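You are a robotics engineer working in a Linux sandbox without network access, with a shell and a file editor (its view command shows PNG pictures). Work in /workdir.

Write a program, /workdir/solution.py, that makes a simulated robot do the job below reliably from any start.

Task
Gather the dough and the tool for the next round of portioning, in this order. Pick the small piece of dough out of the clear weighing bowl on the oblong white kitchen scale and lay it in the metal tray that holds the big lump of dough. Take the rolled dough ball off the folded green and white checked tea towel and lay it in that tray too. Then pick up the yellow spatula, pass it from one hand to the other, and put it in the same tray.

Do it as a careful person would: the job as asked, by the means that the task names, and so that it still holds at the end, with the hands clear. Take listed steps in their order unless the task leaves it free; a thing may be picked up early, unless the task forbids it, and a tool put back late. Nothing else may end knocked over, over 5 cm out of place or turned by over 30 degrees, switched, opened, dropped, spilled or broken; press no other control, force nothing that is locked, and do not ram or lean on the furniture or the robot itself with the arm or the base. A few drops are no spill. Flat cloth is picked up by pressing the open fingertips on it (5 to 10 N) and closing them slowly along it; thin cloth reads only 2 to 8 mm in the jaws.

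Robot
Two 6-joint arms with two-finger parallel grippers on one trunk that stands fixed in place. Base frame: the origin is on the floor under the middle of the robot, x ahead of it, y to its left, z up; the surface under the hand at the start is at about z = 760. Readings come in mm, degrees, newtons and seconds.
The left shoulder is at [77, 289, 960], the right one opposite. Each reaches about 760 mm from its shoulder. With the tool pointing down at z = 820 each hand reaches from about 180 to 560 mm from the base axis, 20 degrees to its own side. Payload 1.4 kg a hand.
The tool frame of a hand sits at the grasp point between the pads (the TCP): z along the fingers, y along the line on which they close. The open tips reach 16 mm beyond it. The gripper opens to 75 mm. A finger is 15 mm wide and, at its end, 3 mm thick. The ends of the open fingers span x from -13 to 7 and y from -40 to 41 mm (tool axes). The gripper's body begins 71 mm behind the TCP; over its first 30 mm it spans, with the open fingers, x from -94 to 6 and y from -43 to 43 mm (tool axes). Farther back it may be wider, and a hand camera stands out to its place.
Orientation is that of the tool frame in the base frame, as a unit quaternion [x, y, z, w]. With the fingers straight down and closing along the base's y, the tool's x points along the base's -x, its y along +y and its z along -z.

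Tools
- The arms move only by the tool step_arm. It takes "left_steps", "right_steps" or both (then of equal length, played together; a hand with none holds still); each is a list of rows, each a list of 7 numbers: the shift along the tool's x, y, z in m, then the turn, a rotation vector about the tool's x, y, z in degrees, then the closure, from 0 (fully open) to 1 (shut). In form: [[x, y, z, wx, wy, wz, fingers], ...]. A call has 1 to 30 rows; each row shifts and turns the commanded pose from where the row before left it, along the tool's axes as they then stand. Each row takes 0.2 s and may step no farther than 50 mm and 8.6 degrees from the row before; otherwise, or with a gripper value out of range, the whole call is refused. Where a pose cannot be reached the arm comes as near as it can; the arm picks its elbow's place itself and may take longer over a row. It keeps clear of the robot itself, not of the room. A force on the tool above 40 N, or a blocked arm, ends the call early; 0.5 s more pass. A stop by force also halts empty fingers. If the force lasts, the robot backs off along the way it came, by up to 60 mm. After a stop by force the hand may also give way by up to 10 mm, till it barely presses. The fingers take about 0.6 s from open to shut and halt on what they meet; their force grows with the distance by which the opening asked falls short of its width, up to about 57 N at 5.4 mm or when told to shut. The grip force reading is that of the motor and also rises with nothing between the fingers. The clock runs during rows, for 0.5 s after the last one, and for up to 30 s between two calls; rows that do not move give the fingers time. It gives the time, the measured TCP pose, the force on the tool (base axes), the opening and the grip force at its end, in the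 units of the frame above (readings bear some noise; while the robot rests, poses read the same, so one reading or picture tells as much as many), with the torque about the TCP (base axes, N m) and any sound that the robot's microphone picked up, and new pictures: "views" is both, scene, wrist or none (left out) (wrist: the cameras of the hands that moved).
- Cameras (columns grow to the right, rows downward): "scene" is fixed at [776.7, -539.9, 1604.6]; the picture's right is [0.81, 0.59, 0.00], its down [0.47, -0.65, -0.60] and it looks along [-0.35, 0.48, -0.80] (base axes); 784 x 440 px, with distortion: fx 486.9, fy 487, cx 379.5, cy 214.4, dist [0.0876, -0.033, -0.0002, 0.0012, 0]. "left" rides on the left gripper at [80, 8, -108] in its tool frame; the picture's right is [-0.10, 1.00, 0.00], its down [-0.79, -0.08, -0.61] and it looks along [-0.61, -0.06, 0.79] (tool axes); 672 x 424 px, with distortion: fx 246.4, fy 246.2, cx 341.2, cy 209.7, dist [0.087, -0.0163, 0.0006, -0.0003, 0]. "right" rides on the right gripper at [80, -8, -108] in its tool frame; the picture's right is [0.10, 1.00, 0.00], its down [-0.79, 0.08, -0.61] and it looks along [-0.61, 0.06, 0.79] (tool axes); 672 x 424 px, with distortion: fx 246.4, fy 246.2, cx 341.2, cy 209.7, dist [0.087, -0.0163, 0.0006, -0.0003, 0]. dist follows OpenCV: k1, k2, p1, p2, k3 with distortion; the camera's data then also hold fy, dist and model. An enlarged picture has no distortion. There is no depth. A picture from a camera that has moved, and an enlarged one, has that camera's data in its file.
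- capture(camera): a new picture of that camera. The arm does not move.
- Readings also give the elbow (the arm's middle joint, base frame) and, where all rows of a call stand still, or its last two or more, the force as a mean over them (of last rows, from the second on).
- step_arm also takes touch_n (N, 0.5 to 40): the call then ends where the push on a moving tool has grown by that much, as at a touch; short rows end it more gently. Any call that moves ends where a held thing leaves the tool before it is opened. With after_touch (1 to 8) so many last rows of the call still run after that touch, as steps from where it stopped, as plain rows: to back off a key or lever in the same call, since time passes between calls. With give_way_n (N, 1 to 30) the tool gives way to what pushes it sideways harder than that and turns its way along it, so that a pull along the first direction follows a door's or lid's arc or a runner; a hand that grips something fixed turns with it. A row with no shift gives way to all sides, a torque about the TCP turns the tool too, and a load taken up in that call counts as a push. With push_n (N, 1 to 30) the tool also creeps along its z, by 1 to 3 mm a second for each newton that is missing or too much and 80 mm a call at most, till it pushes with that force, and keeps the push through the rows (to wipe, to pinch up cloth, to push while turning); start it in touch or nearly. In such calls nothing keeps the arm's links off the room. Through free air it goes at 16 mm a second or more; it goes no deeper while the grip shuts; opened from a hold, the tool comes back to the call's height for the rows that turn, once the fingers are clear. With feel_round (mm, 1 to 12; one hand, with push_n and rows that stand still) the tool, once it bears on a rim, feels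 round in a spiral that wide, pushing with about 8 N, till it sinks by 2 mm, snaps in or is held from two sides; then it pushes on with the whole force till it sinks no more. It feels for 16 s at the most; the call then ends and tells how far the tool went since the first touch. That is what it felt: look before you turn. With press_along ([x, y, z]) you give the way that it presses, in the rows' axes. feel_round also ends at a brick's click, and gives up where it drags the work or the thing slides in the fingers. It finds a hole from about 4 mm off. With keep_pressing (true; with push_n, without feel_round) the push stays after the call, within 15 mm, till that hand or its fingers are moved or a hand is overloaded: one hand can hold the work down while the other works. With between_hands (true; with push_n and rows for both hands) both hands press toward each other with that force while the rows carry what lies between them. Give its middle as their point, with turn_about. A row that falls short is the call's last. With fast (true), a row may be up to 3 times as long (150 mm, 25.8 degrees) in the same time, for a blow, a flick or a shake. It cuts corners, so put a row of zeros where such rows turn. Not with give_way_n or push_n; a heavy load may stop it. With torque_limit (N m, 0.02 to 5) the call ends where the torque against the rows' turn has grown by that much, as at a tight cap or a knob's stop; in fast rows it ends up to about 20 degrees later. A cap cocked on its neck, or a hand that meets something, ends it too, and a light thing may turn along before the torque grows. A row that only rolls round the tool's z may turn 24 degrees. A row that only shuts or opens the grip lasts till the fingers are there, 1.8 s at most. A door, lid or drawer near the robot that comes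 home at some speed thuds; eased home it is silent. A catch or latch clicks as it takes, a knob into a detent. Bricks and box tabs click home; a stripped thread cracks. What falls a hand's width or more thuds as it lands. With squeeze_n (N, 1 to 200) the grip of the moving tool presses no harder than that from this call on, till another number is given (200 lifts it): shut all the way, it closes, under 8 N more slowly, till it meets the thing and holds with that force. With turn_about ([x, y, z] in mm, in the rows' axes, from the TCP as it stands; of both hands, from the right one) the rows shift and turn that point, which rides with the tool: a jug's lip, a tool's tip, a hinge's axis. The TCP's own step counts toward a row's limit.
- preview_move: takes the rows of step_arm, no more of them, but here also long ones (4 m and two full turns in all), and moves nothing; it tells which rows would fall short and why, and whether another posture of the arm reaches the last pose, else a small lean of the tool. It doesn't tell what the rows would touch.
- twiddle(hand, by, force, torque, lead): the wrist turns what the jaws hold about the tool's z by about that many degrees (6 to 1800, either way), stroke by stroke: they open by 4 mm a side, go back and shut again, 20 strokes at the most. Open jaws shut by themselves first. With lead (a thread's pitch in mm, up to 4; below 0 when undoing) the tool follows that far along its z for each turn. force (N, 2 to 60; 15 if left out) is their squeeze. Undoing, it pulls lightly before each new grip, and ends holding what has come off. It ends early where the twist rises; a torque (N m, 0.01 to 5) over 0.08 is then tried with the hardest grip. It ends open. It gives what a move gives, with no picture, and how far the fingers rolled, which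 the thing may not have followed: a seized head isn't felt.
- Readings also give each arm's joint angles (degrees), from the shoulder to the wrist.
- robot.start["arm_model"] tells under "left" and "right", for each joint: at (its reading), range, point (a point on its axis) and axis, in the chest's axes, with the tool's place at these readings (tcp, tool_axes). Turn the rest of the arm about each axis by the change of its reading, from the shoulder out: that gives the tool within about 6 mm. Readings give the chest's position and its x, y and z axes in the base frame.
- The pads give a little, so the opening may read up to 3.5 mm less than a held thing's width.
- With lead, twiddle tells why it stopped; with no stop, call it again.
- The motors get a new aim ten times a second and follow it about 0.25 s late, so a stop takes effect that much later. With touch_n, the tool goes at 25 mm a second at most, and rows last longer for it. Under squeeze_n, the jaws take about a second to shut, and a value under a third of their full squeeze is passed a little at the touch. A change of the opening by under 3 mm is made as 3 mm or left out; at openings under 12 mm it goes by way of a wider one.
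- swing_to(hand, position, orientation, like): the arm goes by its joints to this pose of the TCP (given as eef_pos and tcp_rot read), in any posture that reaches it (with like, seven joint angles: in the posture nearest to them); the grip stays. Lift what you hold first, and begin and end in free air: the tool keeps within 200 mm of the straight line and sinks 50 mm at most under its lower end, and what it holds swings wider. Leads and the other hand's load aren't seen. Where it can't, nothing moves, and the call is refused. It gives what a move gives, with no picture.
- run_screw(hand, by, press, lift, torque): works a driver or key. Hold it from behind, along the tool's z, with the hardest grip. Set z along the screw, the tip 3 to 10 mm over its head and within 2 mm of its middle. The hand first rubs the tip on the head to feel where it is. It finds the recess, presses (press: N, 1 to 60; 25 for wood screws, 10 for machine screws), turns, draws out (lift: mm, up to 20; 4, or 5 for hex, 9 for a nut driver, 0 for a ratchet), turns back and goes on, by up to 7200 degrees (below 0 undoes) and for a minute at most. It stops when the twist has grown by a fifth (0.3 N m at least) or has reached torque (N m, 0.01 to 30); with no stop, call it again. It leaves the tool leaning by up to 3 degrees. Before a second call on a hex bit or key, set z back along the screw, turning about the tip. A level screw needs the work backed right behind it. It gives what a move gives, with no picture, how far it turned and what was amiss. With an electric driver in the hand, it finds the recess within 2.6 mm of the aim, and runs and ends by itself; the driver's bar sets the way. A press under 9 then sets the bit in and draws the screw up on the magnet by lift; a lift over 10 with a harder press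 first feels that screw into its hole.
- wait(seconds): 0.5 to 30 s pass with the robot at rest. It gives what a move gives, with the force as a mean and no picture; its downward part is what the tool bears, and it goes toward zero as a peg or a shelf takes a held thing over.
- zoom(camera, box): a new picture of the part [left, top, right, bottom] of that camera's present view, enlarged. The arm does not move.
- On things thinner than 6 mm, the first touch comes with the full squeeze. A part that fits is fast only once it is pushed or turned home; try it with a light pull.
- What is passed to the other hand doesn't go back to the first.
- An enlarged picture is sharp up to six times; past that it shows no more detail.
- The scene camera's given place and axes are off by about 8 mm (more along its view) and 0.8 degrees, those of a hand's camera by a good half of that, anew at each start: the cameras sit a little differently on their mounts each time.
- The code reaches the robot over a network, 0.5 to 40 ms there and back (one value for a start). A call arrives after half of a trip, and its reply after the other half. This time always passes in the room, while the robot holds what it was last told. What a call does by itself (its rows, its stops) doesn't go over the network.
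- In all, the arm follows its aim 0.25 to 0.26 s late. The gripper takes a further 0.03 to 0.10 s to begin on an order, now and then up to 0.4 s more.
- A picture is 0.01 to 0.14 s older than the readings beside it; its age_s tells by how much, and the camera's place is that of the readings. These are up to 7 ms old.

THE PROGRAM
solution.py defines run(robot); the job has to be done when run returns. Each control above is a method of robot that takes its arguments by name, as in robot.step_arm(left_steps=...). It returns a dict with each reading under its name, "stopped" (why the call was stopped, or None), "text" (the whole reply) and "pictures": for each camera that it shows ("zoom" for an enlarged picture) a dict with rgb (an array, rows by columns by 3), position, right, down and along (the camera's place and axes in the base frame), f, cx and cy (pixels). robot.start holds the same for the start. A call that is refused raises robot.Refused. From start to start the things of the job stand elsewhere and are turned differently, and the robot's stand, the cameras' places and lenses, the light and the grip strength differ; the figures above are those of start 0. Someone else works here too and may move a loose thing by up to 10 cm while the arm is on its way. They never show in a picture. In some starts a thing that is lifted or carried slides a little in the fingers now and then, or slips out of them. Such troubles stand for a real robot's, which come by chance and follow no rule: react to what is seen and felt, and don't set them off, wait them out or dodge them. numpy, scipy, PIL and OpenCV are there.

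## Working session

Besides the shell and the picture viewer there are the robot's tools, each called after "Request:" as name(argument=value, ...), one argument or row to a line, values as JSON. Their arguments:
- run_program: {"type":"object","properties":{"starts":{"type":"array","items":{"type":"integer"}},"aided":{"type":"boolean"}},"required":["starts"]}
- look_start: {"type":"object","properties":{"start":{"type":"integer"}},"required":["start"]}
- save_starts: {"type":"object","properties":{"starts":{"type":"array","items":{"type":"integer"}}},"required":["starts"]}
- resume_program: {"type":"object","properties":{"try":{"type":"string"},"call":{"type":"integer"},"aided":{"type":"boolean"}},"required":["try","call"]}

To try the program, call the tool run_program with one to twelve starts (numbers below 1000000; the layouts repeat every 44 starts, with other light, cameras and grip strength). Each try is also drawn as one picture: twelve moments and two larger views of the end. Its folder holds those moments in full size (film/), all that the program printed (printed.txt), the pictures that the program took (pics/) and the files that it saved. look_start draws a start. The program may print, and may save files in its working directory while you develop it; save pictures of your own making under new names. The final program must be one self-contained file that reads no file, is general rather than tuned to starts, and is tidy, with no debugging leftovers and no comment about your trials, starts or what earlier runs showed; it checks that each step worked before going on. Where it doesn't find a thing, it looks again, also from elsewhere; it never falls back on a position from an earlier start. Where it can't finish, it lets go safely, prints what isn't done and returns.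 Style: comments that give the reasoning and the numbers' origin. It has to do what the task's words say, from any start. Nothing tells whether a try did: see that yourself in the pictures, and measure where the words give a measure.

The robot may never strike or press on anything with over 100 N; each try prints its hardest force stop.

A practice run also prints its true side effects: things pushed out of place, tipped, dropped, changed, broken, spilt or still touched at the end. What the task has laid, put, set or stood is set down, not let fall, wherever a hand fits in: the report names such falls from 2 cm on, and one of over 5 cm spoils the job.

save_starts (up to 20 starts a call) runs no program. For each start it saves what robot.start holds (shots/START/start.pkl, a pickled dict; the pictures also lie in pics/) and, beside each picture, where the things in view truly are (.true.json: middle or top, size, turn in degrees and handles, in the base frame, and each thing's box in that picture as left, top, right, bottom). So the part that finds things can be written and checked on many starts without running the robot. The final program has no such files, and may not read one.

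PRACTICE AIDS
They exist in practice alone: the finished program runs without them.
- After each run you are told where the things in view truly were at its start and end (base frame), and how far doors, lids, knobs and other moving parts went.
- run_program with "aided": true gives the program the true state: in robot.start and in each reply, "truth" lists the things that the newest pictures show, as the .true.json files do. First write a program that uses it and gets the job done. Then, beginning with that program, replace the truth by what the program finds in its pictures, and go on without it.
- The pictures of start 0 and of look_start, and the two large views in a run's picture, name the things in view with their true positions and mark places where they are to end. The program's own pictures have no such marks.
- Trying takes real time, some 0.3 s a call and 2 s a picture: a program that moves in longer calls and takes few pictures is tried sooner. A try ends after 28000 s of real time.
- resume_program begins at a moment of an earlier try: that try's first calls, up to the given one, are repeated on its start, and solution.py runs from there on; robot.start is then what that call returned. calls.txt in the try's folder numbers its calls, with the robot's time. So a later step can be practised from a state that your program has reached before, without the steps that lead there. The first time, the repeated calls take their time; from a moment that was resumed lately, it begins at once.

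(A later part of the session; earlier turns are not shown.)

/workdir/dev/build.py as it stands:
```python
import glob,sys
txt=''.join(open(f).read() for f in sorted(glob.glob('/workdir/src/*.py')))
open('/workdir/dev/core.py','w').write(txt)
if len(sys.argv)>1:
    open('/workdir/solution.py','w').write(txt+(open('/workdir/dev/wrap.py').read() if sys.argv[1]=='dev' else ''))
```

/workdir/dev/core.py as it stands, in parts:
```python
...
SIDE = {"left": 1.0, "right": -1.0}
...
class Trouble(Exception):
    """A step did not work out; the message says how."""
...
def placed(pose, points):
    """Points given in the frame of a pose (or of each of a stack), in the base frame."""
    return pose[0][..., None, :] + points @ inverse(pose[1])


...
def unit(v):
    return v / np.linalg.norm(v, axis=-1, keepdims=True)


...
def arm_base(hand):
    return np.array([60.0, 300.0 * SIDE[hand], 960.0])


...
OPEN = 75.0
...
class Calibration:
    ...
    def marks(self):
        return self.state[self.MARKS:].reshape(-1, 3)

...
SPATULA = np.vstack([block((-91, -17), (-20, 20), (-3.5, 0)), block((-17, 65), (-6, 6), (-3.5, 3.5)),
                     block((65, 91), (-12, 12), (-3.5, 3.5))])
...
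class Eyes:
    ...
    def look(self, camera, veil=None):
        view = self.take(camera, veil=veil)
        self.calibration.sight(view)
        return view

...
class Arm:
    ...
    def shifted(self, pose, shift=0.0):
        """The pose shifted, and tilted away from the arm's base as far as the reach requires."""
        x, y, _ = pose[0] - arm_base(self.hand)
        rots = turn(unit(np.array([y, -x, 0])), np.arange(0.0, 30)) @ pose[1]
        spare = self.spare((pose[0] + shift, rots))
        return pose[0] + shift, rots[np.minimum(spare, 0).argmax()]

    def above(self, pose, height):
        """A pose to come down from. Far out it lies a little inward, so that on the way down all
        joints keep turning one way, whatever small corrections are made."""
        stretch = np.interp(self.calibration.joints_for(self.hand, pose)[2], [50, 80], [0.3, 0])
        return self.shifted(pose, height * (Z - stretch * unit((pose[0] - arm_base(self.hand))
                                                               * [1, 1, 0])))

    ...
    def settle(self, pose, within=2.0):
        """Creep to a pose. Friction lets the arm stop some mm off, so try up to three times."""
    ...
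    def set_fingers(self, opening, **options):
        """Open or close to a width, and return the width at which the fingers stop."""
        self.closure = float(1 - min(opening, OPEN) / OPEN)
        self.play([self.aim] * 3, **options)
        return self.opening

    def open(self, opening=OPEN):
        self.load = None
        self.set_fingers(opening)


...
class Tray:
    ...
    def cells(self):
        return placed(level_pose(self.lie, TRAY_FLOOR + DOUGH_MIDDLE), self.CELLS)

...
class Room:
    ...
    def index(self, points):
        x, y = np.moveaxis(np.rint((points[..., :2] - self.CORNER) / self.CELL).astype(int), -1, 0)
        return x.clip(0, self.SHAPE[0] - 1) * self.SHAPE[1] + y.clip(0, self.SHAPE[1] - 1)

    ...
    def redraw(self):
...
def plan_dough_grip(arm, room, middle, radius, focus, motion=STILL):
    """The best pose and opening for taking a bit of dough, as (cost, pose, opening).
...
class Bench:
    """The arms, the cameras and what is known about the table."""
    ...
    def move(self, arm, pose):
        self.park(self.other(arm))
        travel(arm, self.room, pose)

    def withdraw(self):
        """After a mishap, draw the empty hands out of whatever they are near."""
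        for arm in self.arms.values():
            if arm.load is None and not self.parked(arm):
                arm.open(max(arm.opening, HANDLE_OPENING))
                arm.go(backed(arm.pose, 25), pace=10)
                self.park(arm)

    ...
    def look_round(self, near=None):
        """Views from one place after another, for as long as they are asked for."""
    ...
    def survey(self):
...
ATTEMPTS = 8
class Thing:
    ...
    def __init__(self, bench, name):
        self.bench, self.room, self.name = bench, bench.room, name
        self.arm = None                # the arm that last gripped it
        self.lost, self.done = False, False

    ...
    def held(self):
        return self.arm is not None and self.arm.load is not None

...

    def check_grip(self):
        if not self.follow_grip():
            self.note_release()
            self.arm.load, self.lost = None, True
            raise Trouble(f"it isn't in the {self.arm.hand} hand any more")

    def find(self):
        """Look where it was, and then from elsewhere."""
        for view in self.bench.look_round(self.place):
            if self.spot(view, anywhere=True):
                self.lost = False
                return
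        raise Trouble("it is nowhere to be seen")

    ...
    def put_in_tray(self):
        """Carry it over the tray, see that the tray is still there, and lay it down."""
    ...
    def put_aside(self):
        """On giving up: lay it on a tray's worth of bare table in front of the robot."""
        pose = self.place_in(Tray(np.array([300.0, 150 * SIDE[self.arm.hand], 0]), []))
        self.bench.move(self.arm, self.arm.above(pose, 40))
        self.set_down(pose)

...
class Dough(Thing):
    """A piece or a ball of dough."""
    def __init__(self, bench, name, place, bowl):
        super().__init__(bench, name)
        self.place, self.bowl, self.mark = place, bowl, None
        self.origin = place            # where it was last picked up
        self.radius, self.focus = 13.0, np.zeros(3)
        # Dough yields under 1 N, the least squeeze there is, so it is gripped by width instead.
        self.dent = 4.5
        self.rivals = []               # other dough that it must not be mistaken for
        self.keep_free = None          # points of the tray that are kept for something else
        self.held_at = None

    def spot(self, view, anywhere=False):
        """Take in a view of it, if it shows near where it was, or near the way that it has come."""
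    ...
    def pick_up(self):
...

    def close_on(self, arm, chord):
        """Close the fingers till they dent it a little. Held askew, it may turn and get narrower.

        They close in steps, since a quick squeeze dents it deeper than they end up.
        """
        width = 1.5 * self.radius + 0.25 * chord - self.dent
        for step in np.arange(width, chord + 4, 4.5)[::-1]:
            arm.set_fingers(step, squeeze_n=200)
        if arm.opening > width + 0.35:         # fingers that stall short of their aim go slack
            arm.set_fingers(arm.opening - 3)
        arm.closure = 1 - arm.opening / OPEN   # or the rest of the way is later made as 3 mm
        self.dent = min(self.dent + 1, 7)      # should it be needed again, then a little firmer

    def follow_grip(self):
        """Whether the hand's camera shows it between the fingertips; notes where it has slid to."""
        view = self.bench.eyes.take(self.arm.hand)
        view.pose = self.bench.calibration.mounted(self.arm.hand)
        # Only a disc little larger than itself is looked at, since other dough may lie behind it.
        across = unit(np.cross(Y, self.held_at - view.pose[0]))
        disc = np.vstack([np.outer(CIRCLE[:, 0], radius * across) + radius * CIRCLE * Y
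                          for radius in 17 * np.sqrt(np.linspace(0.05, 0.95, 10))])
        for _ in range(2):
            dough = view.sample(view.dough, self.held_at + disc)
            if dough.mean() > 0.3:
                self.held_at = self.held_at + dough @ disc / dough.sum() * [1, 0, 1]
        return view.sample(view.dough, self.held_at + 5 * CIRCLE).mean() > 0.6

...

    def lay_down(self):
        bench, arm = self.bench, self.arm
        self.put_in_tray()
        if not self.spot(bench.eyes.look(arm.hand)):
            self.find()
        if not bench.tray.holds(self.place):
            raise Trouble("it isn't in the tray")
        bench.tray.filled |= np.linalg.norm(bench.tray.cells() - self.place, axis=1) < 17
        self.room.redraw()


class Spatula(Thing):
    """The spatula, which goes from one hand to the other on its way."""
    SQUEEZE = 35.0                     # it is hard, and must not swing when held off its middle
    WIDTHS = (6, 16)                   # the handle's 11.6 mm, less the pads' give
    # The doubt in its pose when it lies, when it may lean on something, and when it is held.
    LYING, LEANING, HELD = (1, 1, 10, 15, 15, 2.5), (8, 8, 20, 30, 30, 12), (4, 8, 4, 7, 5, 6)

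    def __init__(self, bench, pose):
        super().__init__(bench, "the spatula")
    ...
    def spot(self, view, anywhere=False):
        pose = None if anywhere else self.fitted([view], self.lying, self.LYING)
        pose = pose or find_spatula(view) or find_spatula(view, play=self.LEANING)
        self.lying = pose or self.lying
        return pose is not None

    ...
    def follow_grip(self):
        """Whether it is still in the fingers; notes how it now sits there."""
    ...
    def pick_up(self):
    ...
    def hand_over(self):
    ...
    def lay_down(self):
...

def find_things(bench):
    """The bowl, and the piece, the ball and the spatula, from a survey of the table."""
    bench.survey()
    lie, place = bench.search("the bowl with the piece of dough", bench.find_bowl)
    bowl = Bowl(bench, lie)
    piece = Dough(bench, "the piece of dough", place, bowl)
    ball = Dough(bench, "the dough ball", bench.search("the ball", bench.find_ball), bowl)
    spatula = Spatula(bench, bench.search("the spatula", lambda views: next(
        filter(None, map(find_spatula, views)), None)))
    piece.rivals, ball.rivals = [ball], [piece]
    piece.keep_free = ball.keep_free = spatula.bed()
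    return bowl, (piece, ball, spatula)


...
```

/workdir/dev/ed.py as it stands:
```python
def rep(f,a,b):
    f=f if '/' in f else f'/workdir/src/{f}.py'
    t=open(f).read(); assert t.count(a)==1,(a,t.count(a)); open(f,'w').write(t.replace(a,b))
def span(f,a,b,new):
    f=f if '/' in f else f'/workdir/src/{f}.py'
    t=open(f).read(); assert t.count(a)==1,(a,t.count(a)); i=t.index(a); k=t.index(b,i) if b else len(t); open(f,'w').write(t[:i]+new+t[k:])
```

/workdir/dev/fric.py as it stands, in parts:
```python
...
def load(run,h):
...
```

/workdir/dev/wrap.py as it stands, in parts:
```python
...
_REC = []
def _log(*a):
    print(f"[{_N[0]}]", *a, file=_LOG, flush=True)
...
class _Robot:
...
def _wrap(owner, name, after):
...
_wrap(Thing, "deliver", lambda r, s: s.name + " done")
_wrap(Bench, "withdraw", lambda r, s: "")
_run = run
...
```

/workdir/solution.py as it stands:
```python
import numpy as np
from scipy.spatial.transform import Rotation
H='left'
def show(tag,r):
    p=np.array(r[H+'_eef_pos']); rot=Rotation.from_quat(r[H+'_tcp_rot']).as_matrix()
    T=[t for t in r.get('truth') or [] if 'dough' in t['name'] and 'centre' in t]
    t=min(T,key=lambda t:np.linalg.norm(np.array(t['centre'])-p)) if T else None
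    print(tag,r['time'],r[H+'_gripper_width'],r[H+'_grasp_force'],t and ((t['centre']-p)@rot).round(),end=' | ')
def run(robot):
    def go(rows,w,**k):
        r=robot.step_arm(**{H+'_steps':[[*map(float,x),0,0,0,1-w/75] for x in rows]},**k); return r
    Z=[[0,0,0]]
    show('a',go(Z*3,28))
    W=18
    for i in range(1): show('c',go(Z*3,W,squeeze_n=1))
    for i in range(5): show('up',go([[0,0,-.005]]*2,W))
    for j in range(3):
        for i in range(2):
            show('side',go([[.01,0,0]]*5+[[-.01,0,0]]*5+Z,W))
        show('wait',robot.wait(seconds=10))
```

Request:
resume_program(
  try="031_start76",
  call=135,
  aided=true,
)

```text
start 76: the program ran to its end; ended at 362 s after 16 calls; force stops 0; side effects: scale bowl was pushed out of place; ball is still touched; picture: runs/034_start76/film.png
truly, at the start (base frame, mm): dough piece middle [763.0, 218.0, 812.0]; work tray top [558.0, 373.0, 763.0], turned -41.0 degrees; dough ball middle [502.0, 106.0, 786.0]; spatula middle [247.0, 198.0, 763.0], turned 50.0 degrees; work tray middle [558.0, 373.0, 774.0], turned -41.0 degrees; dough ball middle [330.0, 468.0, 773.0]; dough ball middle [407.0, 474.0, 774.0]; dough ball middle [366.0, 499.0, 774.0]; dough ball middle [329.0, 535.0, 772.0]; dough ball middle [438.0, 510.0, 773.0]; dough ball middle [393.0, 532.0, 772.0]; dough piece middle [510.0, 410.0, 770.0]; dough ball middle [299.0, 566.0, 774.0]; tray of dough balls middle [311.0, 560.0, 774.0], turned -42.0 degrees; dough ball middle [361.0, 568.0, 773.0]; folded tea towel middle [467.0, 106.0, 768.0], turned -45.0 degrees
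truly, at the end (base frame, mm): dough piece middle [625.0, 306.0, 771.0]; work tray top [558.0, 373.0, 763.0], turned -41.0 degrees; dough ball middle [499.0, 106.0, 832.0]; spatula middle [247.0, 198.0, 763.0], turned 50.0 degrees; work tray middle [558.0, 373.0, 774.0], turned -41.0 degrees; folded tea towel middle [467.0, 106.0, 768.0], turned -45.0 degrees; scale zero button middle [679.0, 144.0, 787.0], slid to -0.0 (shut 0.0, open 2.0); scale power button middle [693.0, 231.0, 787.0], slid to -0.0 (shut 0.0, open 2.0); weighing bowl middle [748.0, 177.0, 833.0], turned -20.0 degrees; kitchen scale middle [748.0, 177.0, 780.0], turned -99.0 degrees; dough piece middle [575.0, 368.0, 773.0]; dough piece middle [610.0, 362.0, 771.0]; dough piece middle [599.0, 386.0, 772.0]; dough piece middle [510.0, 410.0, 770.0]; dough piece middle [648.0, 377.0, 770.0]; dough piece middle [633.0, 399.0, 771.0]
truly, parts that move: scale zero button slides from 0 (shut) to 2 (open) mm: -0 at the start, -0 to -0 on the way, -0 at the end; scale power button slides from 0 (shut) to 2 (open) mm: -0 at the start, -0 to -0 on the way, -0 at the end
a 307.1 27.6 0.2 [1. 0. 7.] | c 308.4 23.8 1.1 [0. 1. 7.] | up 310.3 16.8 0.7 [0. 2. 7.] | up 311.2 16.8 0.3 [-1.  1.  9.] | up 312.2 16.8 0.2 [-0.  2.  8.] | up 313.1 16.8 0.0 [0. 1. 9.] | up 314.1 16.8 0.5 [-0.  1.  8.] | side 316.8 16.8 0.4 [1. 1. 7.] | side 319.6 16.8 0.6 [1. 1. 7.] | wait 330.1 16.8 0.2 [1. 0. 7.] | side 332.8 16.8 0.5 [1. 1. 7.] | side 335.6 16.8 0.0 [1. 1. 7.] | wait 346.1 16.8 0.3 [1. 1. 7.] | side 348.9 16.8 0.0 [1. 1. 8.] | side 351.6 16.8 0.4 [1. 1. 8.] | wait 362.1 16.8 0.3 [1. 1. 7.] |
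```

```bash
cd /workdir; cat > dev/x_grip.py <<'EOF'


def _run(robot):
    bench = Bench(robot)
    bench.survey()
    class NoBowl:
        def holds(self, p): return False
    cal = bench.calibration
    tray = bench.room.trays[1]
    balls = [m.copy() for m, k in zip(cal.marks, cal.kinds) if k == "dough" and tray.holds(m)]
    dist = lambda m: min(np.linalg.norm((m - arm_base(h))[:2]) for h in SIDE)
    balls = sorted([m for m in balls if 250 < dist(m) < 600], key=dist)[:12]
    def truth(near):
        r = _REC[-1][2]
        T = [np.array(t["centre"]) for t in r.get("truth") or [] if "dough" in t["name"] and "centre" in t]
        return min(T, key=lambda t: np.linalg.norm(t - near))
    gf = lambda arm: _REC[-1][2][arm.hand + "_grasp_force"]
    for n, m in enumerate(balls):
        v = VARIANTS[n % len(VARIANTS)]
        tray.filled &= np.linalg.norm((tray.cells() - m)[:, :2], axis=1) > 22
        bench.room.redraw()
        d = Dough(bench, "b", m, NoBowl())
        arm = min(bench.arms.values(), key=lambda a: np.linalg.norm(m - arm_base(a.hand)))
        cost, pose, opening = plan_dough_grip(arm, bench.room, m, 13.0, np.zeros(3))
        if cost > 12: continue
        try:
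            off = pose[0] - m
            bench.move(arm, arm.above(pose, 65)); arm.open(opening)
            view = bench.eyes.look(arm.hand)
            arm.go(arm.above(pose, 28), pace=12)
            view = bench.eyes.look(arm.hand)
            m = cal.marks[np.linalg.norm(cal.marks - m, axis=1).argmin()].copy()
            pose = arm.shifted((m + off, pose[1]))
            arm.settle(pose)
            o = []
            def note(): o.append("%.1f/%.1f" % (arm.opening, gf(arm)))
            def inhand(): return (truth(arm.pose[0]) - arm.pose[0]) @ arm.pose[1]
            h0 = inhand()
            if v == "W":
                for w in (30.5, 26, 21.5): arm.set_fingers(w, squeeze_n=200)
                note()
                if arm.opening > 21.85: arm.set_fingers(arm.opening - 3); note()
                arm.closure = 1 - arm.opening / OPEN
            elif v[0] == "F":
                arm.set_fingers(29, squeeze_n=200)
                arm.set_fingers(float(v[2:]), squeeze_n=float(v[1])); note()
            elif v == "S":
                arm.set_fingers(29, squeeze_n=200)
                arm.set_fingers(0, squeeze_n=1); note()
                arm.closure = 1 - arm.opening / OPEN
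            arm.go(arm.above(arm.pose, 45), pace=10); note(); h1 = inhand()
            top = arm.pose
            side = unit(np.cross(Z, top[0] - arm_base(arm.hand)))
            for s in (60, -60, 0):
                arm.go(arm.shifted(top, s * side), pace=30)
            note(); robot.wait(seconds=5); h2 = inhand()
            print(v, *o, "slid %.0f %.0f" % (np.linalg.norm(h1 - h0), np.linalg.norm(h2 - h0)), end=" | ")
            arm.settle((pose[0] + 3 * Z, pose[1]), within=3)
            arm.set_fingers(40, squeeze_n=200)
            arm.go(arm.above(arm.pose, 60), pace=20)
        except Trouble as t:
            print("T", str(t)[:40], end=" | ")
VARIANTS = ["W", "F121", "S"]
EOF
python dev/build.py dev; cat dev/x_grip.py >> solution.py
```

```text
(no output)
```

Request:
run_program(
  starts=[76,34,83],
  aided=true,
)

```text
start 76: the program ran to its end; ended at 442 s after 187 calls; force stops 0; side effects: none; picture: runs/035_start76/film.png
truly, at the start (base frame, mm): dough piece middle [763.0, 218.0, 812.0]; work tray top [558.0, 373.0, 763.0], turned -41.0 degrees; dough ball middle [502.0, 106.0, 786.0]; spatula middle [247.0, 198.0, 763.0], turned 50.0 degrees; work tray middle [558.0, 373.0, 774.0], turned -41.0 degrees; dough ball middle [330.0, 468.0, 773.0]; dough ball middle [407.0, 474.0, 774.0]; dough ball middle [366.0, 499.0, 774.0]; dough ball middle [329.0, 535.0, 772.0]; dough ball middle [438.0, 510.0, 773.0]; dough ball middle [393.0, 532.0, 772.0]; dough piece middle [510.0, 410.0, 770.0]; dough ball middle [299.0, 566.0, 774.0]; tray of dough balls middle [311.0, 560.0, 774.0], turned -42.0 degrees; dough ball middle [361.0, 568.0, 773.0]; folded tea towel middle [467.0, 106.0, 768.0], turned -45.0 degrees
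truly, at the end (base frame, mm): dough piece middle [763.0, 218.0, 812.0]; work tray top [558.0, 373.0, 763.0], turned -41.0 degrees; dough ball middle [502.0, 106.0, 786.0]; spatula middle [247.0, 198.0, 763.0], turned 50.0 degrees; work tray middle [558.0, 373.0, 774.0], turned -41.0 degrees; dough ball middle [422.0, 565.0, 771.0]; dough ball middle [395.0, 533.0, 772.0]; dough ball middle [442.0, 605.0, 774.0]; dough ball middle [458.0, 534.0, 773.0]; dough ball middle [382.0, 605.0, 775.0]; dough ball middle [360.0, 568.0, 773.0]; dough ball middle [438.0, 510.0, 773.0]; dough ball middle [483.0, 567.0, 774.0]; dough ball middle [401.0, 641.0, 772.0]; dough ball middle [370.0, 498.0, 774.0]; dough ball middle [408.0, 475.0, 774.0]
truly, parts that move: scale zero button slides from 0 (shut) to 2 (open) mm: -0 at the start, -0 to -0 on the way, -0 at the end
W 22.0/0.1 19.2/0.0 19.2/0.3 19.2/0.0 slid 1 2 | F121 20.3/0.4 20.3/0.0 20.3/0.1 slid 2 1 | S 14.0/1.1 13.6/0.8 13.6/1.0 slid 2 3 | W 22.0/0.0 19.9/0.2 19.9/0.0 19.9/0.1 slid 7 7 | S 15.4/1.3 15.4/0.5 15.4/0.4 slid 2 1 | W 21.3/0.8 21.3/0.2 21.3/0.5 slid 1 1 | F121 19.2/0.0 19.2/0.0 19.2/0.3 slid 1 1 | S 14.0/1.1 13.6/0.0 13.6/0.8 slid 2 2 | W 21.7/0.5 21.7/0.7 21.7/0.0 slid 2 1 | F121 18.9/0.3 18.9/0.0 19.2/0.0 slid 47 47 |

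start 34: the program ran to its end; ended at 338 s after 148 calls; force stops 0; side effects: none; picture: runs/035_start34/film.png
truly, at the start (base frame, mm): dough piece middle [288.0, -692.0, 812.0]; work tray top [443.0, -487.0, 763.0], turned -131.0 degrees; dough ball middle [177.0, -431.0, 786.0]; spatula middle [232.0, -179.0, 763.0], turned -48.0 degrees; work tray middle [443.0, -487.0, 774.0], turned -131.0 degrees; folded tea towel middle [177.0, -396.0, 768.0], turned -135.0 degrees; dough piece middle [480.0, -440.0, 770.0]; dough piece middle [438.0, -505.0, 773.0]; dough piece middle [432.0, -539.0, 771.0]; dough ball middle [545.0, -337.0, 774.0]; dough piece middle [457.0, -528.0, 772.0]; dough ball middle [538.0, -259.0, 773.0]; scale power button middle [302.0, -622.0, 787.0], slid to -0.0 (shut 0.0, open 2.0); dough ball middle [570.0, -295.0, 774.0]; scale zero button middle [215.0, -609.0, 787.0], slid to -0.0 (shut 0.0, open 2.0); dough piece middle [447.0, -577.0, 770.0]
truly, at the end (base frame, mm): dough piece middle [288.0, -692.0, 812.0]; work tray top [443.0, -487.0, 763.0], turned -131.0 degrees; dough ball middle [177.0, -431.0, 786.0]; spatula middle [232.0, -179.0, 763.0], turned -48.0 degrees; work tray middle [443.0, -487.0, 774.0], turned -131.0 degrees; dough ball middle [635.0, -228.0, 774.0]; dough ball middle [612.0, -237.0, 775.0]; tray of dough balls middle [630.0, -241.0, 774.0], turned -132.0 degrees; dough ball middle [676.0, -246.0, 773.0]; dough ball middle [674.0, -191.0, 773.0]; dough ball middle [637.0, -292.0, 771.0]; dough ball middle [701.0, -214.0, 772.0]; dough ball middle [598.0, -295.0, 767.0]; dough ball middle [710.0, -276.0, 774.0]; dough ball middle [677.0, -312.0, 773.0]; dough ball middle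 [696.0, -152.0, 774.0]
truly, parts that move: scale power button slides from 0 (shut) to 2 (open) mm: -0 at the start, -0 to -0 on the way, -0 at the end; scale zero button slides from 0 (shut) to 2 (open) mm: -0 at the start, -0 to -0 on the way, -0 at the end
W 21.3/0.0 21.3/0.0 21.3/0.1 slid 48 50 | S 3.8/9.9 5.2/3.9 5.2/3.8 slid 3 1 | W 21.0/0.1 21.0/0.3 21.0/0.3 slid 1 2 | F121 19.2/0.7 19.2/0.2 19.2/0.3 slid 2 3 | S 13.6/1.0 13.6/0.7 13.6/0.6 slid 4 5 | W 21.3/0.1 21.3/0.1 21.3/0.0 slid 43 43 | F121 20.6/0.1 20.6/0.1 20.6/0.3 slid 1 1 |

start 83: the program ran to its end; ended at 301 s after 134 calls; force stops 0; side effects: none; picture: runs/035_start83/film.png
truly, at the start (base frame, mm): dough piece middle [288.0, -692.0, 812.0]; work tray top [443.0, -487.0, 763.0], turned -131.0 degrees; dough ball middle [177.0, -431.0, 786.0]; spatula middle [310.0, -154.0, 763.0], turned -45.0 degrees; work tray middle [443.0, -487.0, 774.0], turned -131.0 degrees; folded tea towel middle [177.0, -396.0, 768.0], turned -135.0 degrees; dough piece middle [480.0, -440.0, 770.0]; dough ball middle [538.0, -259.0, 773.0]; dough ball middle [545.0, -337.0, 774.0]; dough piece middle [439.0, -504.0, 773.0]; dough ball middle [570.0, -295.0, 774.0]; dough piece middle [432.0, -539.0, 771.0]; dough piece middle [457.0, -528.0, 772.0]; scale zero button middle [215.0, -609.0, 787.0], slid to -0.0 (shut 0.0, open 2.0); dough ball middle [580.0, -367.0, 773.0]; scale power button middle [302.0, -622.0, 787.0], slid to -0.0 (shut 0.0, open 2.0)
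truly, at the end (base frame, mm): dough piece middle [288.0, -692.0, 812.0]; work tray top [443.0, -487.0, 763.0], turned -131.0 degrees; dough ball middle [177.0, -431.0, 786.0]; spatula middle [310.0, -154.0, 763.0], turned -45.0 degrees; work tray middle [443.0, -487.0, 774.0], turned -131.0 degrees; dough ball middle [635.0, -233.0, 774.0]; tray of dough balls middle [630.0, -241.0, 774.0], turned -132.0 degrees; dough ball middle [609.0, -261.0, 770.0]; dough ball middle [676.0, -247.0, 773.0]; dough ball middle [637.0, -294.0, 773.0]; dough ball middle [674.0, -192.0, 773.0]; dough ball middle [701.0, -214.0, 772.0]; dough ball middle [567.0, -297.0, 775.0]; dough ball middle [544.0, -255.0, 769.0]; dough ball middle [677.0, -312.0, 773.0]; dough ball middle [600.0, -323.0, 772.0]
truly, parts that move: scale zero button slides from 0 (shut) to 2 (open) mm: -0 at the start, -0 to -0 on the way, -0 at the end; scale power button slides from 0 (shut) to 2 (open) mm: -0 at the start, -0 to -0 on the way, -0 at the end; round scale tare button slides from 0 (shut) to 2 (open) mm: -0 at the start, -0 to -0 on the way, -0 at the end
W 21.1/0.1 21.1/0.1 21.1/0.1 slid 23 24 | S 13.7/1.8 13.5/0.5 13.5/0.1 slid 3 3 | W 21.6/0.4 21.4/0.1 21.4/0.1 slid 2 2 | F121 19.6/0.0 18.8/0.1 18.8/0.1 slid 46 43 | S 12.3/0.7 12.2/0.7 12.2/0.3 slid 3 4 | W 21.3/0.2 21.3/0.4 21.3/0.5 slid 3 5 |
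```

```bash
cd /workdir; cat > dev/t_x.py <<'EOF'
import pickle,sys,glob,numpy as np
from scipy.spatial.transform import Rotation
np.set_printoptions(precision=0,suppress=True)
for d in sorted(sum([glob.glob(f'/workdir/runs/{p}') for p in sys.argv[1:]],[])):
    R=pickle.load(open(d+'/rec.pkl','rb')); print(d[-12:]); prev=75; seq=[]
    for i,(n,k,r) in enumerate(R):
        if n!='step_arm': continue
        h='left' if 'left_steps' in k else 'right'; c=75*(1-k[h+'_steps'][-1][6]); still=np.abs(np.array(k[h+'_steps'])[:,:6]).max()<1e-6
        p=np.array(r[h+'_eef_pos']); rot=Rotation.from_quat(r[h+'_tcp_rot']).as_matrix()
        T=[np.array(t['centre']) for t in r.get('truth') or [] if 'dough' in t['name'] and 'centre' in t]
        if not T: continue
        t=min(T,key=lambda t:np.linalg.norm(t-p))
        if still and c<32: seq.append((i,c,r[h+'_gripper_width'],r[h+'_grasp_force'],t,p,rot))
        elif seq:
            print(seq[0][0],'tilt %.0f'%np.degrees(np.arccos(-rot[2,2])),*['%.1f/%.1f/%.1f z%.0f'%(s[1],s[2],s[3],s[4][2]) for s in seq],'ball moved',seq[-1][4]-seq[0][4],'hand',(seq[-1][5]-seq[0][5]),'lifted %.0f'%(t[2]-seq[-1][4][2]),r[h+'_gripper_width']); seq=[]
EOF
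python dev/t_x.py '035*'
```

```text
/035_start34
35 tilt 3 30.5/31.1/0.0 z773 26.0/25.9/0.1 z773 21.5/21.3/0.0 z773 ball moved [1. 0. 0.] hand [0. 0. 0.] lifted -2 21.3
54 tilt 43 29.0/29.4/0.1 z774 0.0/3.8/9.9 z775 ball moved [1. 0. 1.] hand [ 1. -1.  0.] lifted 44 5.2
70 tilt 36 30.5/30.1/0.0 z772 26.0/26.2/0.0 z772 21.5/21.0/0.1 z772 ball moved [-1. -1.  0.] hand [-0.  0. -1.] lifted 43 21.0
87 tilt 45 29.0/29.0/0.3 z772 21.0/19.2/0.7 z772 ball moved [-2. -1.  0.] hand [-0.  1.  0.] lifted 44 19.2
104 tilt 30 29.0/29.4/0.0 z773 0.0/13.6/1.0 z774 ball moved [-1. -1.  1.] hand [ 0. -0.  1.] lifted 44 13.6
121 tilt 27 30.5/30.8/0.5 z774 26.0/25.5/0.0 z774 21.5/21.3/0.1 z774 ball moved [ 3. -1.  0.] hand [0. 0. 0.] lifted 0 21.3
139 tilt 42 29.0/29.4/0.3 z774 21.0/20.6/0.1 z774 ball moved [ 0. -1.  0.] hand [ 0. -0.  0.] lifted 41 20.6
/035_start76
26 tilt 6 30.5/31.1/0.1 z773 26.0/25.9/0.1 z773 21.5/22.0/0.1 z773 19.0/19.2/0.0 z773 ball moved [ 0. -2.  0.] hand [ 0. -0. -0.] lifted 43 19.2
46 tilt 44 29.0/29.0/0.2 z774 21.0/20.3/0.4 z774 ball moved [-1.  0.  0.] hand [ 0. -1. -0.] lifted 46 20.3
62 tilt 34 29.0/29.4/0.3 z772 0.0/14.0/1.1 z773 ball moved [ 1. -1.  1.] hand [-0.  1.  0.] lifted 46 13.6
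78 tilt 31 30.5/30.8/0.0 z774 26.0/25.9/0.0 z773 21.5/22.0/0.0 z774 19.0/19.9/0.2 z774 ball moved [ 0. -2.  0.] hand [-1.  0. -0.] lifted 39 19.9
96 tilt 11 29.0/29.0/0.0 z773 0.0/15.4/1.3 z774 ball moved [-1. -1.  1.] hand [-0. -0. -0.] lifted 45 15.4
112 tilt 11 30.5/30.4/0.1 z773 26.0/26.2/0.1 z773 21.5/21.3/0.8 z773 ball moved [0. 0. 0.] hand [ 0.  0. -0.] lifted 43 21.3
129 tilt 22 29.0/29.4/0.0 z772 21.0/19.2/0.0 z772 ball moved [-1.  1.  0.] hand [ 0. -0. -1.] lifted 44 19.2
145 tilt 46 29.0/29.4/0.0 z773 0.0/14.0/1.1 z774 ball moved [-2.  1.  1.] hand [-0.  0. -0.] lifted 45 13.6
161 tilt 53 30.5/30.8/0.3 z774 26.0/25.5/0.2 z774 21.5/21.7/0.5 z774 ball moved [-1.  0.  0.] hand [-0. -0. -0.] lifted 45 21.7
178 tilt 37 29.0/28.7/0.1 z773 21.0/18.9/0.3 z773 ball moved [ 0. -1.  0.] hand [-0.  0. -1.] lifted -1 18.9
/035_start83
31 tilt 2 30.5/31.0/0.1 z773 26.0/25.9/0.1 z773 21.5/21.1/0.1 z773 ball moved [0. 0. 0.] hand [ 0. -0.  0.] lifted 21 21.1
50 tilt 27 29.0/29.2/0.1 z774 0.0/13.7/1.8 z775 ball moved [-1. -1.  1.] hand [ 0. -0.  0.] lifted 44 13.5
67 tilt 31 30.5/30.4/0.1 z772 26.0/25.5/0.2 z772 21.5/21.6/0.4 z772 ball moved [0. 0. 0.] hand [1. 0. 0.] lifted 44 21.4
86 tilt 42 29.0/28.6/0.1 z772 21.0/19.6/0.0 z772 ball moved [ 0. -1.  0.] hand [ 0. -0. -0.] lifted 0 18.8
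104 tilt 26 29.0/28.9/0.1 z773 0.0/12.3/0.7 z774 ball moved [ 0. -1.  1.] hand [-0.  0. -0.] lifted 42 12.2
123 tilt 38 30.5/30.1/0.1 z774 26.0/26.2/0.0 z774 21.5/21.3/0.2 z774 ball moved [-1. -3.  0.] hand [ 0. -0.  0.] lifted 43 21.3
```

```bash
cd /workdir; python - <<'EOF'
t=open('dev/x_grip.py').read()
i=t.index("            o = []\n"); k=t.index("        except Trouble as t:")
t=t[:i]+'''            def inhand(): return (truth(arm.pose[0]) - arm.pose[0]) @ arm.pose[1]
            for w in (23.0, 20.0, 17.0):
                h0 = inhand(); t0 = truth(arm.pose[0])
                for x in (w + 9, w + 4.5, w): arm.set_fingers(x, squeeze_n=200)
                f = [gf(arm)]; w0 = arm.opening
                arm.closure = 1 - arm.opening / OPEN
                for _ in range(7): robot.wait(seconds=0.5); f.append(gf(arm))
                arm.go(arm.above(arm.pose, 30), pace=10); h1 = inhand()
                top = arm.pose
                side = unit(np.cross(Z, top[0] - arm_base(arm.hand)))
                if np.linalg.norm(h1 - h0) < 20:
                    for s in (60, 0): arm.go(arm.shifted(top, s * side), pace=30)
                g = [gf(arm)]
                for _ in range(5): robot.wait(seconds=0.5); g.append(gf(arm))
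                h2 = inhand()
                _log("DATA", w, w0, arm.opening, f, g, "%.0f %.0f" % (np.linalg.norm(h1 - h0), np.linalg.norm(h2 - h0)))
                if np.linalg.norm(h2 - h0) < 10:
                    arm.settle((pose[0] + 1 * Z, pose[1]), within=3)
                    arm.set_fingers(38, squeeze_n=200)
                else:
                    arm.set_fingers(38, squeeze_n=200)
                moved = truth(t0) - t0
                if np.linalg.norm(moved) > 12: break
                pose = (pose[0] + moved * [1, 1, 0], pose[1])
                arm.settle(pose)
            arm.go(arm.above(arm.pose, 60), pace=20)
'''+t[k:]
open('dev/x_grip2.py','w').write(t)
EOF
python dev/build.py dev; cat dev/x_grip2.py >> solution.py
```

```text
(no output)
```

Request:
run_program(
  starts=[76,34],
  aided=true,
)

```text
start 76: the program ran to its end; ended at 1019 s after 689 calls; force stops 0; side effects: none; picture: runs/036_start76/film.png
truly, at the start (base frame, mm): dough piece middle [763.0, 218.0, 812.0]; work tray top [558.0, 373.0, 763.0], turned -41.0 degrees; dough ball middle [502.0, 106.0, 786.0]; spatula middle [247.0, 198.0, 763.0], turned 50.0 degrees; work tray middle [558.0, 373.0, 774.0], turned -41.0 degrees; dough ball middle [330.0, 468.0, 773.0]; dough ball middle [407.0, 474.0, 774.0]; dough ball middle [366.0, 499.0, 774.0]; dough ball middle [329.0, 535.0, 772.0]; dough ball middle [438.0, 510.0, 773.0]; dough ball middle [393.0, 532.0, 772.0]; dough piece middle [510.0, 410.0, 770.0]; dough ball middle [299.0, 566.0, 774.0]; tray of dough balls middle [311.0, 560.0, 774.0], turned -42.0 degrees; dough ball middle [361.0, 568.0, 773.0]; folded tea towel middle [467.0, 106.0, 768.0], turned -45.0 degrees
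truly, at the end (base frame, mm): dough piece middle [763.0, 218.0, 812.0]; work tray top [558.0, 373.0, 763.0], turned -41.0 degrees; dough ball middle [502.0, 106.0, 786.0]; spatula middle [247.0, 198.0, 763.0], turned 50.0 degrees; work tray middle [558.0, 373.0, 774.0], turned -41.0 degrees; dough ball middle [413.0, 571.0, 776.0]; dough ball middle [394.0, 532.0, 775.0]; dough ball middle [442.0, 606.0, 774.0]; dough ball middle [379.0, 609.0, 774.0]; dough ball middle [459.0, 535.0, 773.0]; dough ball middle [439.0, 511.0, 773.0]; dough ball middle [338.0, 581.0, 773.0]; dough ball middle [483.0, 568.0, 774.0]; dough ball middle [402.0, 642.0, 772.0]; dough ball middle [364.0, 497.0, 774.0]; dough ball middle [332.0, 526.0, 775.0]
truly, parts that move: scale zero button slides from 0 (shut) to 2 (open) mm: -0 at the start, -0 to -0 on the way, -0 at the end

start 34: the program ran to its end; ended at 908 s after 614 calls; force stops 0; side effects: none; picture: runs/036_start34/film.png
truly, at the start (base frame, mm): dough piece middle [288.0, -692.0, 812.0]; work tray top [443.0, -487.0, 763.0], turned -131.0 degrees; dough ball middle [177.0, -431.0, 786.0]; spatula middle [232.0, -179.0, 763.0], turned -48.0 degrees; work tray middle [443.0, -487.0, 774.0], turned -131.0 degrees; folded tea towel middle [177.0, -396.0, 768.0], turned -135.0 degrees; dough piece middle [480.0, -440.0, 770.0]; dough piece middle [438.0, -505.0, 773.0]; dough piece middle [432.0, -539.0, 771.0]; dough ball middle [545.0, -337.0, 774.0]; dough piece middle [457.0, -528.0, 772.0]; dough ball middle [538.0, -259.0, 773.0]; scale power button middle [302.0, -622.0, 787.0], slid to -0.0 (shut 0.0, open 2.0); dough ball middle [570.0, -295.0, 774.0]; scale zero button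 middle [215.0, -609.0, 787.0], slid to -0.0 (shut 0.0, open 2.0); dough piece middle [447.0, -577.0, 770.0]
truly, at the end (base frame, mm): dough piece middle [288.0, -692.0, 812.0]; work tray top [443.0, -487.0, 763.0], turned -131.0 degrees; dough ball middle [177.0, -431.0, 786.0]; spatula middle [232.0, -179.0, 763.0], turned -48.0 degrees; work tray middle [443.0, -487.0, 774.0], turned -131.0 degrees; dough ball middle [634.0, -229.0, 774.0]; tray of dough balls middle [631.0, -241.0, 774.0], turned -132.0 degrees; dough ball middle [596.0, -261.0, 772.0]; dough ball middle [676.0, -247.0, 773.0]; dough ball middle [674.0, -192.0, 773.0]; dough ball middle [702.0, -214.0, 772.0]; dough ball middle [640.0, -304.0, 772.0]; dough ball middle [560.0, -289.0, 774.0]; dough ball middle [541.0, -251.0, 771.0]; dough ball middle [711.0, -276.0, 774.0]; dough ball middle [677.0, -312.0, 773.0]
truly, parts that move: scale power button slides from 0 (shut) to 2 (open) mm: -0 at the start, -0 to -0 on the way, -0 at the end; scale zero button slides from 0 (shut) to 2 (open) mm: -0 at the start, -0 to -0 on the way, -0 at the end
```

```bash
cd /workdir; cat > dev/t_data.py <<'EOF'
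import sys,glob,re,numpy as np
for d in sorted(glob.glob(f'/workdir/runs/{sys.argv[1]}')):
    print(d[-8:]); rows=[]
    for l in open(d+'/log.txt'):
        if 'DATA' not in l: continue
        L=re.findall(r'\[([^\]]*)\]',l)[1:]; f,g=[np.array(eval(x)) for x in L]
        a=l.split()[2:5]; s=l.split()[-2:]
        rows.append((f.mean(),'%s>%s>%s f%.2f(%.2f) g%.2f slid %s %s'%(a[0],a[1],a[2],f.mean(),f.std(),g.mean(),*s)))
    rows.sort()
    for i in range(0,len(rows),3): print(' | '.join(r[1].ljust(50) for r in rows[i:i+3]))
EOF
python dev/t_data.py '036*'
```

```text
_start34
23.0>23.4>23.4 f0.06(0.07) g0.05 slid 27 27        | 17.0>18.2>18.2 f0.08(0.07) g0.07 slid 4 4          | 17.0>18.2>18.2 f0.08(0.08) g0.05 slid 5 5         
20.0>19.6>19.6 f0.14(0.15) g0.27 slid 1 1          | 23.0>22.8>22.8 f0.17(0.12) g0.32 slid 2 4          | 23.0>23.1>23.1 f0.20(0.17) g0.15 slid 1 2         
17.0>17.5>17.5 f0.21(0.20) g0.03 slid 3 1          | 20.0>19.9>19.9 f0.24(0.26) g0.27 slid 2 2          | 20.0>20.3>20.3 f0.24(0.19) g0.27 slid 1 2         
17.0>16.8>16.8 f0.26(0.13) g0.28 slid 1 1          | 20.0>19.6>19.6 f0.28(0.14) g0.37 slid 2 1          | 20.0>19.9>19.9 f0.28(0.19) g0.38 slid 1 2         
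23.0>22.8>22.8 f0.29(0.09) g0.12 slid 2 2          | 20.0>20.3>20.3 f0.30(0.26) g0.35 slid 1 1          | 17.0>16.8>16.8 f0.30(0.29) g0.28 slid 2 3         
23.0>22.8>22.8 f0.30(0.10) g0.33 slid 3 2          | 17.0>17.1>16.8 f0.34(0.26) g0.47 slid 1 1          | 23.0>22.8>22.8 f0.35(0.18) g0.22 slid 3 3         
17.0>16.8>16.8 f0.36(0.28) g0.23 slid 1 1          | 23.0>23.1>23.1 f0.38(0.30) g0.22 slid 2 3          | 23.0>23.1>23.1 f0.41(0.29) g0.08 slid 6 4         
20.0>19.9>19.9 f0.46(0.16) g0.13 slid 1 1          | 20.0>20.3>20.3 f0.59(0.31) g0.33 slid 2 2          | 17.0>15.4>15.4 f0.75(0.40) g0.48 slid 1 2         
_start76
17.0>17.8>17.8 f0.03(0.04) g0.03 slid 30 30        | 17.0>17.1>17.1 f0.04(0.05) g0.08 slid 4 5          | 23.0>23.4>23.4 f0.04(0.05) g0.03 slid 5 5         
20.0>20.3>20.3 f0.05(0.05) g0.07 slid 6 6          | 20.0>20.3>20.3 f0.06(0.05) g0.07 slid 35 35        | 20.0>21.3>21.3 f0.06(0.05) g0.10 slid 31 31       
17.0>16.8>16.8 f0.08(0.07) g0.05 slid 29 29        | 17.0>17.8>17.8 f0.08(0.07) g0.10 slid 25 25        | 23.0>23.4>23.8 f0.08(0.07) g0.05 slid 29 29       
23.0>23.1>23.1 f0.15(0.13) g0.12 slid 3 2          | 23.0>23.1>23.1 f0.15(0.18) g0.22 slid 2 2          | 20.0>19.9>19.9 f0.17(0.12) g0.27 slid 2 2         
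17.0>17.1>16.8 f0.19(0.15) g0.25 slid 1 2          | 17.0>17.1>17.1 f0.24(0.16) g0.25 slid 1 1          | 23.0>22.8>22.8 f0.24(0.18) g0.22 slid 2 1         
23.0>22.8>22.8 f0.24(0.19) g0.32 slid 4 4          | 23.0>23.1>23.1 f0.24(0.11) g0.25 slid 3 2          | 23.0>22.8>22.8 f0.26(0.15) g0.25 slid 3 2         
23.0>23.4>23.4 f0.26(0.13) g0.22 slid 1 1          | 20.0>19.9>19.9 f0.28(0.19) g0.17 slid 2 2          | 20.0>20.6>20.3 f0.28(0.20) g0.38 slid 2 1         
20.0>19.9>19.9 f0.30(0.22) g0.23 slid 1 1          | 20.0>19.9>19.9 f0.32(0.19) g0.30 slid 3 3          | 23.0>23.1>22.8 f0.34(0.19) g0.47 slid 2 3         
17.0>17.1>17.1 f0.40(0.24) g0.35 slid 1 0          | 20.0>19.9>19.9 f0.44(0.22) g0.25 slid 3 1          | 17.0>17.1>17.1 f0.46(0.28) g0.37 slid 0 2         
17.0>16.8>16.8 f0.65(0.16) g0.28 slid 1 1          | 20.0>19.6>19.6 f0.76(0.26) g0.23 slid 1 1         
```

```bash
cd /workdir; python - <<'EOF'
import pickle,glob,numpy as np
for d in sorted(glob.glob('runs/028*')+glob.glob('runs/031*')):
    R=pickle.load(open(d+'/rec.pkl','rb')); idle=[];held=[];air=[]
    for n,k,r in R:
        if n!='step_arm': continue
        h='left' if 'left_steps' in k else 'right'; o='right' if h=='left' else 'left'
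        c=75*(1-k[h+'_steps'][-1][6])
        if r[o+'_gripper_width']>70: idle.append(r[o+'_grasp_force'])
        if 15<c<23.5 and r[h+'_gripper_width']>15: held.append(r[h+'_grasp_force'])
        if 35<c<55: air.append(r[h+'_grasp_force'])
    print(d[5:],'idle %.2f max %.1f'%(np.mean(idle),max(idle)),'air %.2f p%.2f'%(np.mean(air),np.mean(np.array(air)>.25)),'held',*held)
EOF
```

```text
028_start114 idle 0.06 max 0.3 air 0.06 p0.00 held 0.1 0.2 0.0 0.5 0.3 0.1 0.2 1.3 0.2 0.2 0.6 0.6 0.2
028_start13 idle 0.07 max 0.2 air 0.06 p0.04 held 0.5 0.5 0.2 0.2 0.2 0.3 0.5 0.0 0.0 0.3 0.2 0.1
028_start134 idle 0.05 max 0.2 air 0.05 p0.00 held 0.3 0.3 0.1 0.3 0.0 0.8 0.0 0.4 0.6 0.3 0.4 0.2
028_start186 idle 0.07 max 0.2 air nan pnan held
028_start255 idle 0.07 max 0.2 air nan pnan held
028_start34 idle 0.06 max 0.2 air 0.06 p0.00 held 0.1 0.3 0.6 0.1 0.0 0.4 2.1 0.1 0.1 0.0 0.0 2.3 2.8 0.2 0.6 0.2 0.2 0.1
028_start80 idle 0.06 max 0.2 air 0.10 p0.04 held 0.4 0.0 0.1 0.1 0.1 0.3 0.2 0.1 0.2 0.3 0.2 0.1
028_start83 idle 0.07 max 0.2 air 0.06 p0.00 held 0.0 0.0 0.2 1.0 0.2 0.7 0.6 0.2 0.1 0.1
031_start14 idle 0.05 max 0.2 air 0.06 p0.03 held 0.6 0.2 0.5 0.1 0.2 0.4 0.2 0.0 0.1 0.2 0.1 0.1
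031_start186 idle 0.06 max 0.2 air 0.09 p0.03 held 0.3 0.0 0.4 0.1 0.1 0.1 0.2 0.1 0.0 0.4 0.3
031_start21 idle 0.07 max 0.2 air 0.04 p0.00 held 0.9 0.6 0.0 0.5 0.6 0.2 0.5 0.3 0.1 0.1 0.0
031_start255 idle 0.06 max 0.3 air 0.07 p0.05 held 1.3 0.3 0.3 0.1 0.3 0.2 0.6 0.1 0.2 0.5 0.2 0.2 0.4
031_start28 idle 0.07 max 0.3 air 0.07 p0.00 held 0.1 0.3 0.2 0.7 0.2 0.0
031_start48 idle 0.07 max 0.3 air 0.04 p0.00 held 0.5 0.1 0.4 0.1 0.4 0.0 0.6 0.4 0.3 0.3 0.5 0.4
031_start60 idle 0.05 max 0.2 air 0.08 p0.00 held 1.3 0.1 0.3 0.2 0.0 0.1
031_start76 idle 0.06 max 0.3 air 0.06 p0.00 held 0.5 0.1 0.0 0.1 0.1 0.8 0.1 0.1 0.7 0.4 0.1 0.3 0.0 0.0 0.0 0.1 0.0 0.1
numpy/_core/fromnumeric.py:3860: RuntimeWarning: Mean of empty slice.
  return _methods._mean(a, axis=axis, dtype=dtype,
numpy/_core/_methods.py:144: RuntimeWarning: invalid value encountered in scalar divide
  ret = ret.dtype.type(ret / rcount)
```

```bash
cd /workdir/dev; cat > e1.py <<'EOF'
from ed import *
rep('f_move','''    def open(self, opening=OPEN):
''','''    def presses(self):
        """Whether the fingers press on anything at all.

        The grip force reads 0.08 N (rms) while they are slack, and about 0.3 N on dough.
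        """
        forces = (self.robot.wait(seconds=0.5)[self.hand + "_grasp_force"] for _ in range(8))
        return any(total > 8 * 0.16 ** 2 for total in itertools.accumulate(f * f for f in forces))

    def open(self, opening=OPEN):
''')
span('i_job','    def close_on(self, arm, chord):','    def follow_grip(self):\n        """Whether the hand','''    def close_on(self, arm, chord):
        """Dough yields under 1 N, the least squeeze there is, so it is gripped by width instead.

        The fingers close in steps, since a quick squeeze dents it deeper than they end up. They
        aim for a dent of 3.5 mm, allowing for a piece held askew to turn and get narrower.
        """
        for width in np.arange(1.5 * self.radius + 0.25 * chord - 3.5, chord + 4, 4.5)[::-1]:
            arm.set_fingers(width, squeeze_n=200)
        while arm.opening > 15.5 and not arm.presses():        # under 12 mm they would open first
            arm.set_fingers(arm.opening - 3.5)
        arm.closure = 1 - arm.opening / OPEN   # or what is left of the way is later made as 3 mm

''')
rep('i_job','''        # Dough yields under 1 N, the least squeeze there is, so it is gripped by width instead.
        self.dent = 4.5
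''','')
span('i_job','        self.lost, self.done = False, False','    def check_grip(self):','''        self.lost = False              # whether it has to be looked for

    @property
    def held(self):
        return self.arm is not None and self.arm.load is not None

    @property
    def done(self):
        return self.arm is not None and not self.held and not self.lost and self.in_tray()

    def deliver(self):
        """Do the step, and after a mishap take it up again from wherever the thing now is."""
        for attempt in range(ATTEMPTS):
            try:
                if attempt:
                    self.bench.withdraw()
                if self.held:
                    self.check_grip()
                else:
                    self.pick_up()
                self.lay_down()
                if self.done:
                    return
                print(f"{self.name}: it doesn't lie in the tray")
            except Trouble as trouble:
                print(f"{self.name}: {trouble}")
        if self.held:
            self.put_aside()
        if not self.done:              # it may have slipped into a part of the tray out of reach
            raise Trouble(f"{self.name} didn't get into the tray in {ATTEMPTS} attempts")

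''')
rep('i_job','''        """Look where it was, and then from elsewhere."""
        for view in self.bench.look_round(self.place):
''','''        """Look where it was, and then from elsewhere."""
        self.lost = True
        for view in self.bench.look_round(self.place):
''')
span('i_job','    def lay_down(self):\n        bench, arm = self.bench, self.arm','class Spatula','''    def lay_down(self):
        self.put_in_tray()
        if not self.spot(self.bench.eyes.look(self.arm.hand)):
            self.find()
        tray = self.bench.tray
        tray.filled |= self.in_tray() & (np.linalg.norm(tray.cells() - self.place, axis=1) < 17)
        self.room.redraw()

    def in_tray(self):
        return self.bench.tray.holds(self.place)


''')
span('i_job','''    def lay_down(self):
        bench = self.bench
        if not self.passed:''','def find_things','''    def lay_down(self):
        if not self.passed:
            self.hand_over()
        self.put_in_tray()
        self.find()

    def in_tray(self):
        return self.passed and self.bench.tray.holds(placed(self.lying, SPATULA)).all()


''')
rep('/workdir/dev/wrap.py','''_wrap(Bench, "withdraw"''','''_wrap(Arm, "presses", lambda r, s: "%s %s" % (r, s.opening))
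_wrap(Bench, "withdraw"''')
EOF
python e1.py && cd .. && python dev/build.py dev && python -c "import solution" ; rm -f log.txt
```

```text
(no output)
```

```bash
cd /workdir; cat > dev/x_fault.py <<'EOF'


_ARMED, _SEEN = [False], set()
def _arm_fault(owner, name):
    f = getattr(owner, name)
    def g(s):
        if (s.name, name) not in _SEEN:
            _SEEN.add((s.name, name)); _ARMED[0] = s.arm.hand
        return f(s)
    setattr(owner, name, g)
_arm_fault(Thing, "put_in_tray"); _arm_fault(Spatula, "hand_over")
_get = _Robot.__getattr__
def _faulty(s, name):
    f = _get(s, name)
    if name != "step_arm": return f
    def call(**k):
        rows = k.get(f"{_ARMED[0]}_steps")
        if rows and len(rows) >= 12 and np.abs(np.array(rows)[:, :3]).sum() > 0.06:
            _ARMED[0] = False; a = int(len(rows) * np.random.default_rng(len(rows)).uniform(0.25, 0.65))
            for r in rows[a:a + 3]: r[6] = 0.4
            _log("FAULT")
        return f(**k)
    return call
_Robot.__getattr__ = _faulty
EOF
python dev/build.py dev; cat dev/x_fault.py >> solution.py
```

```text
(no output)
```

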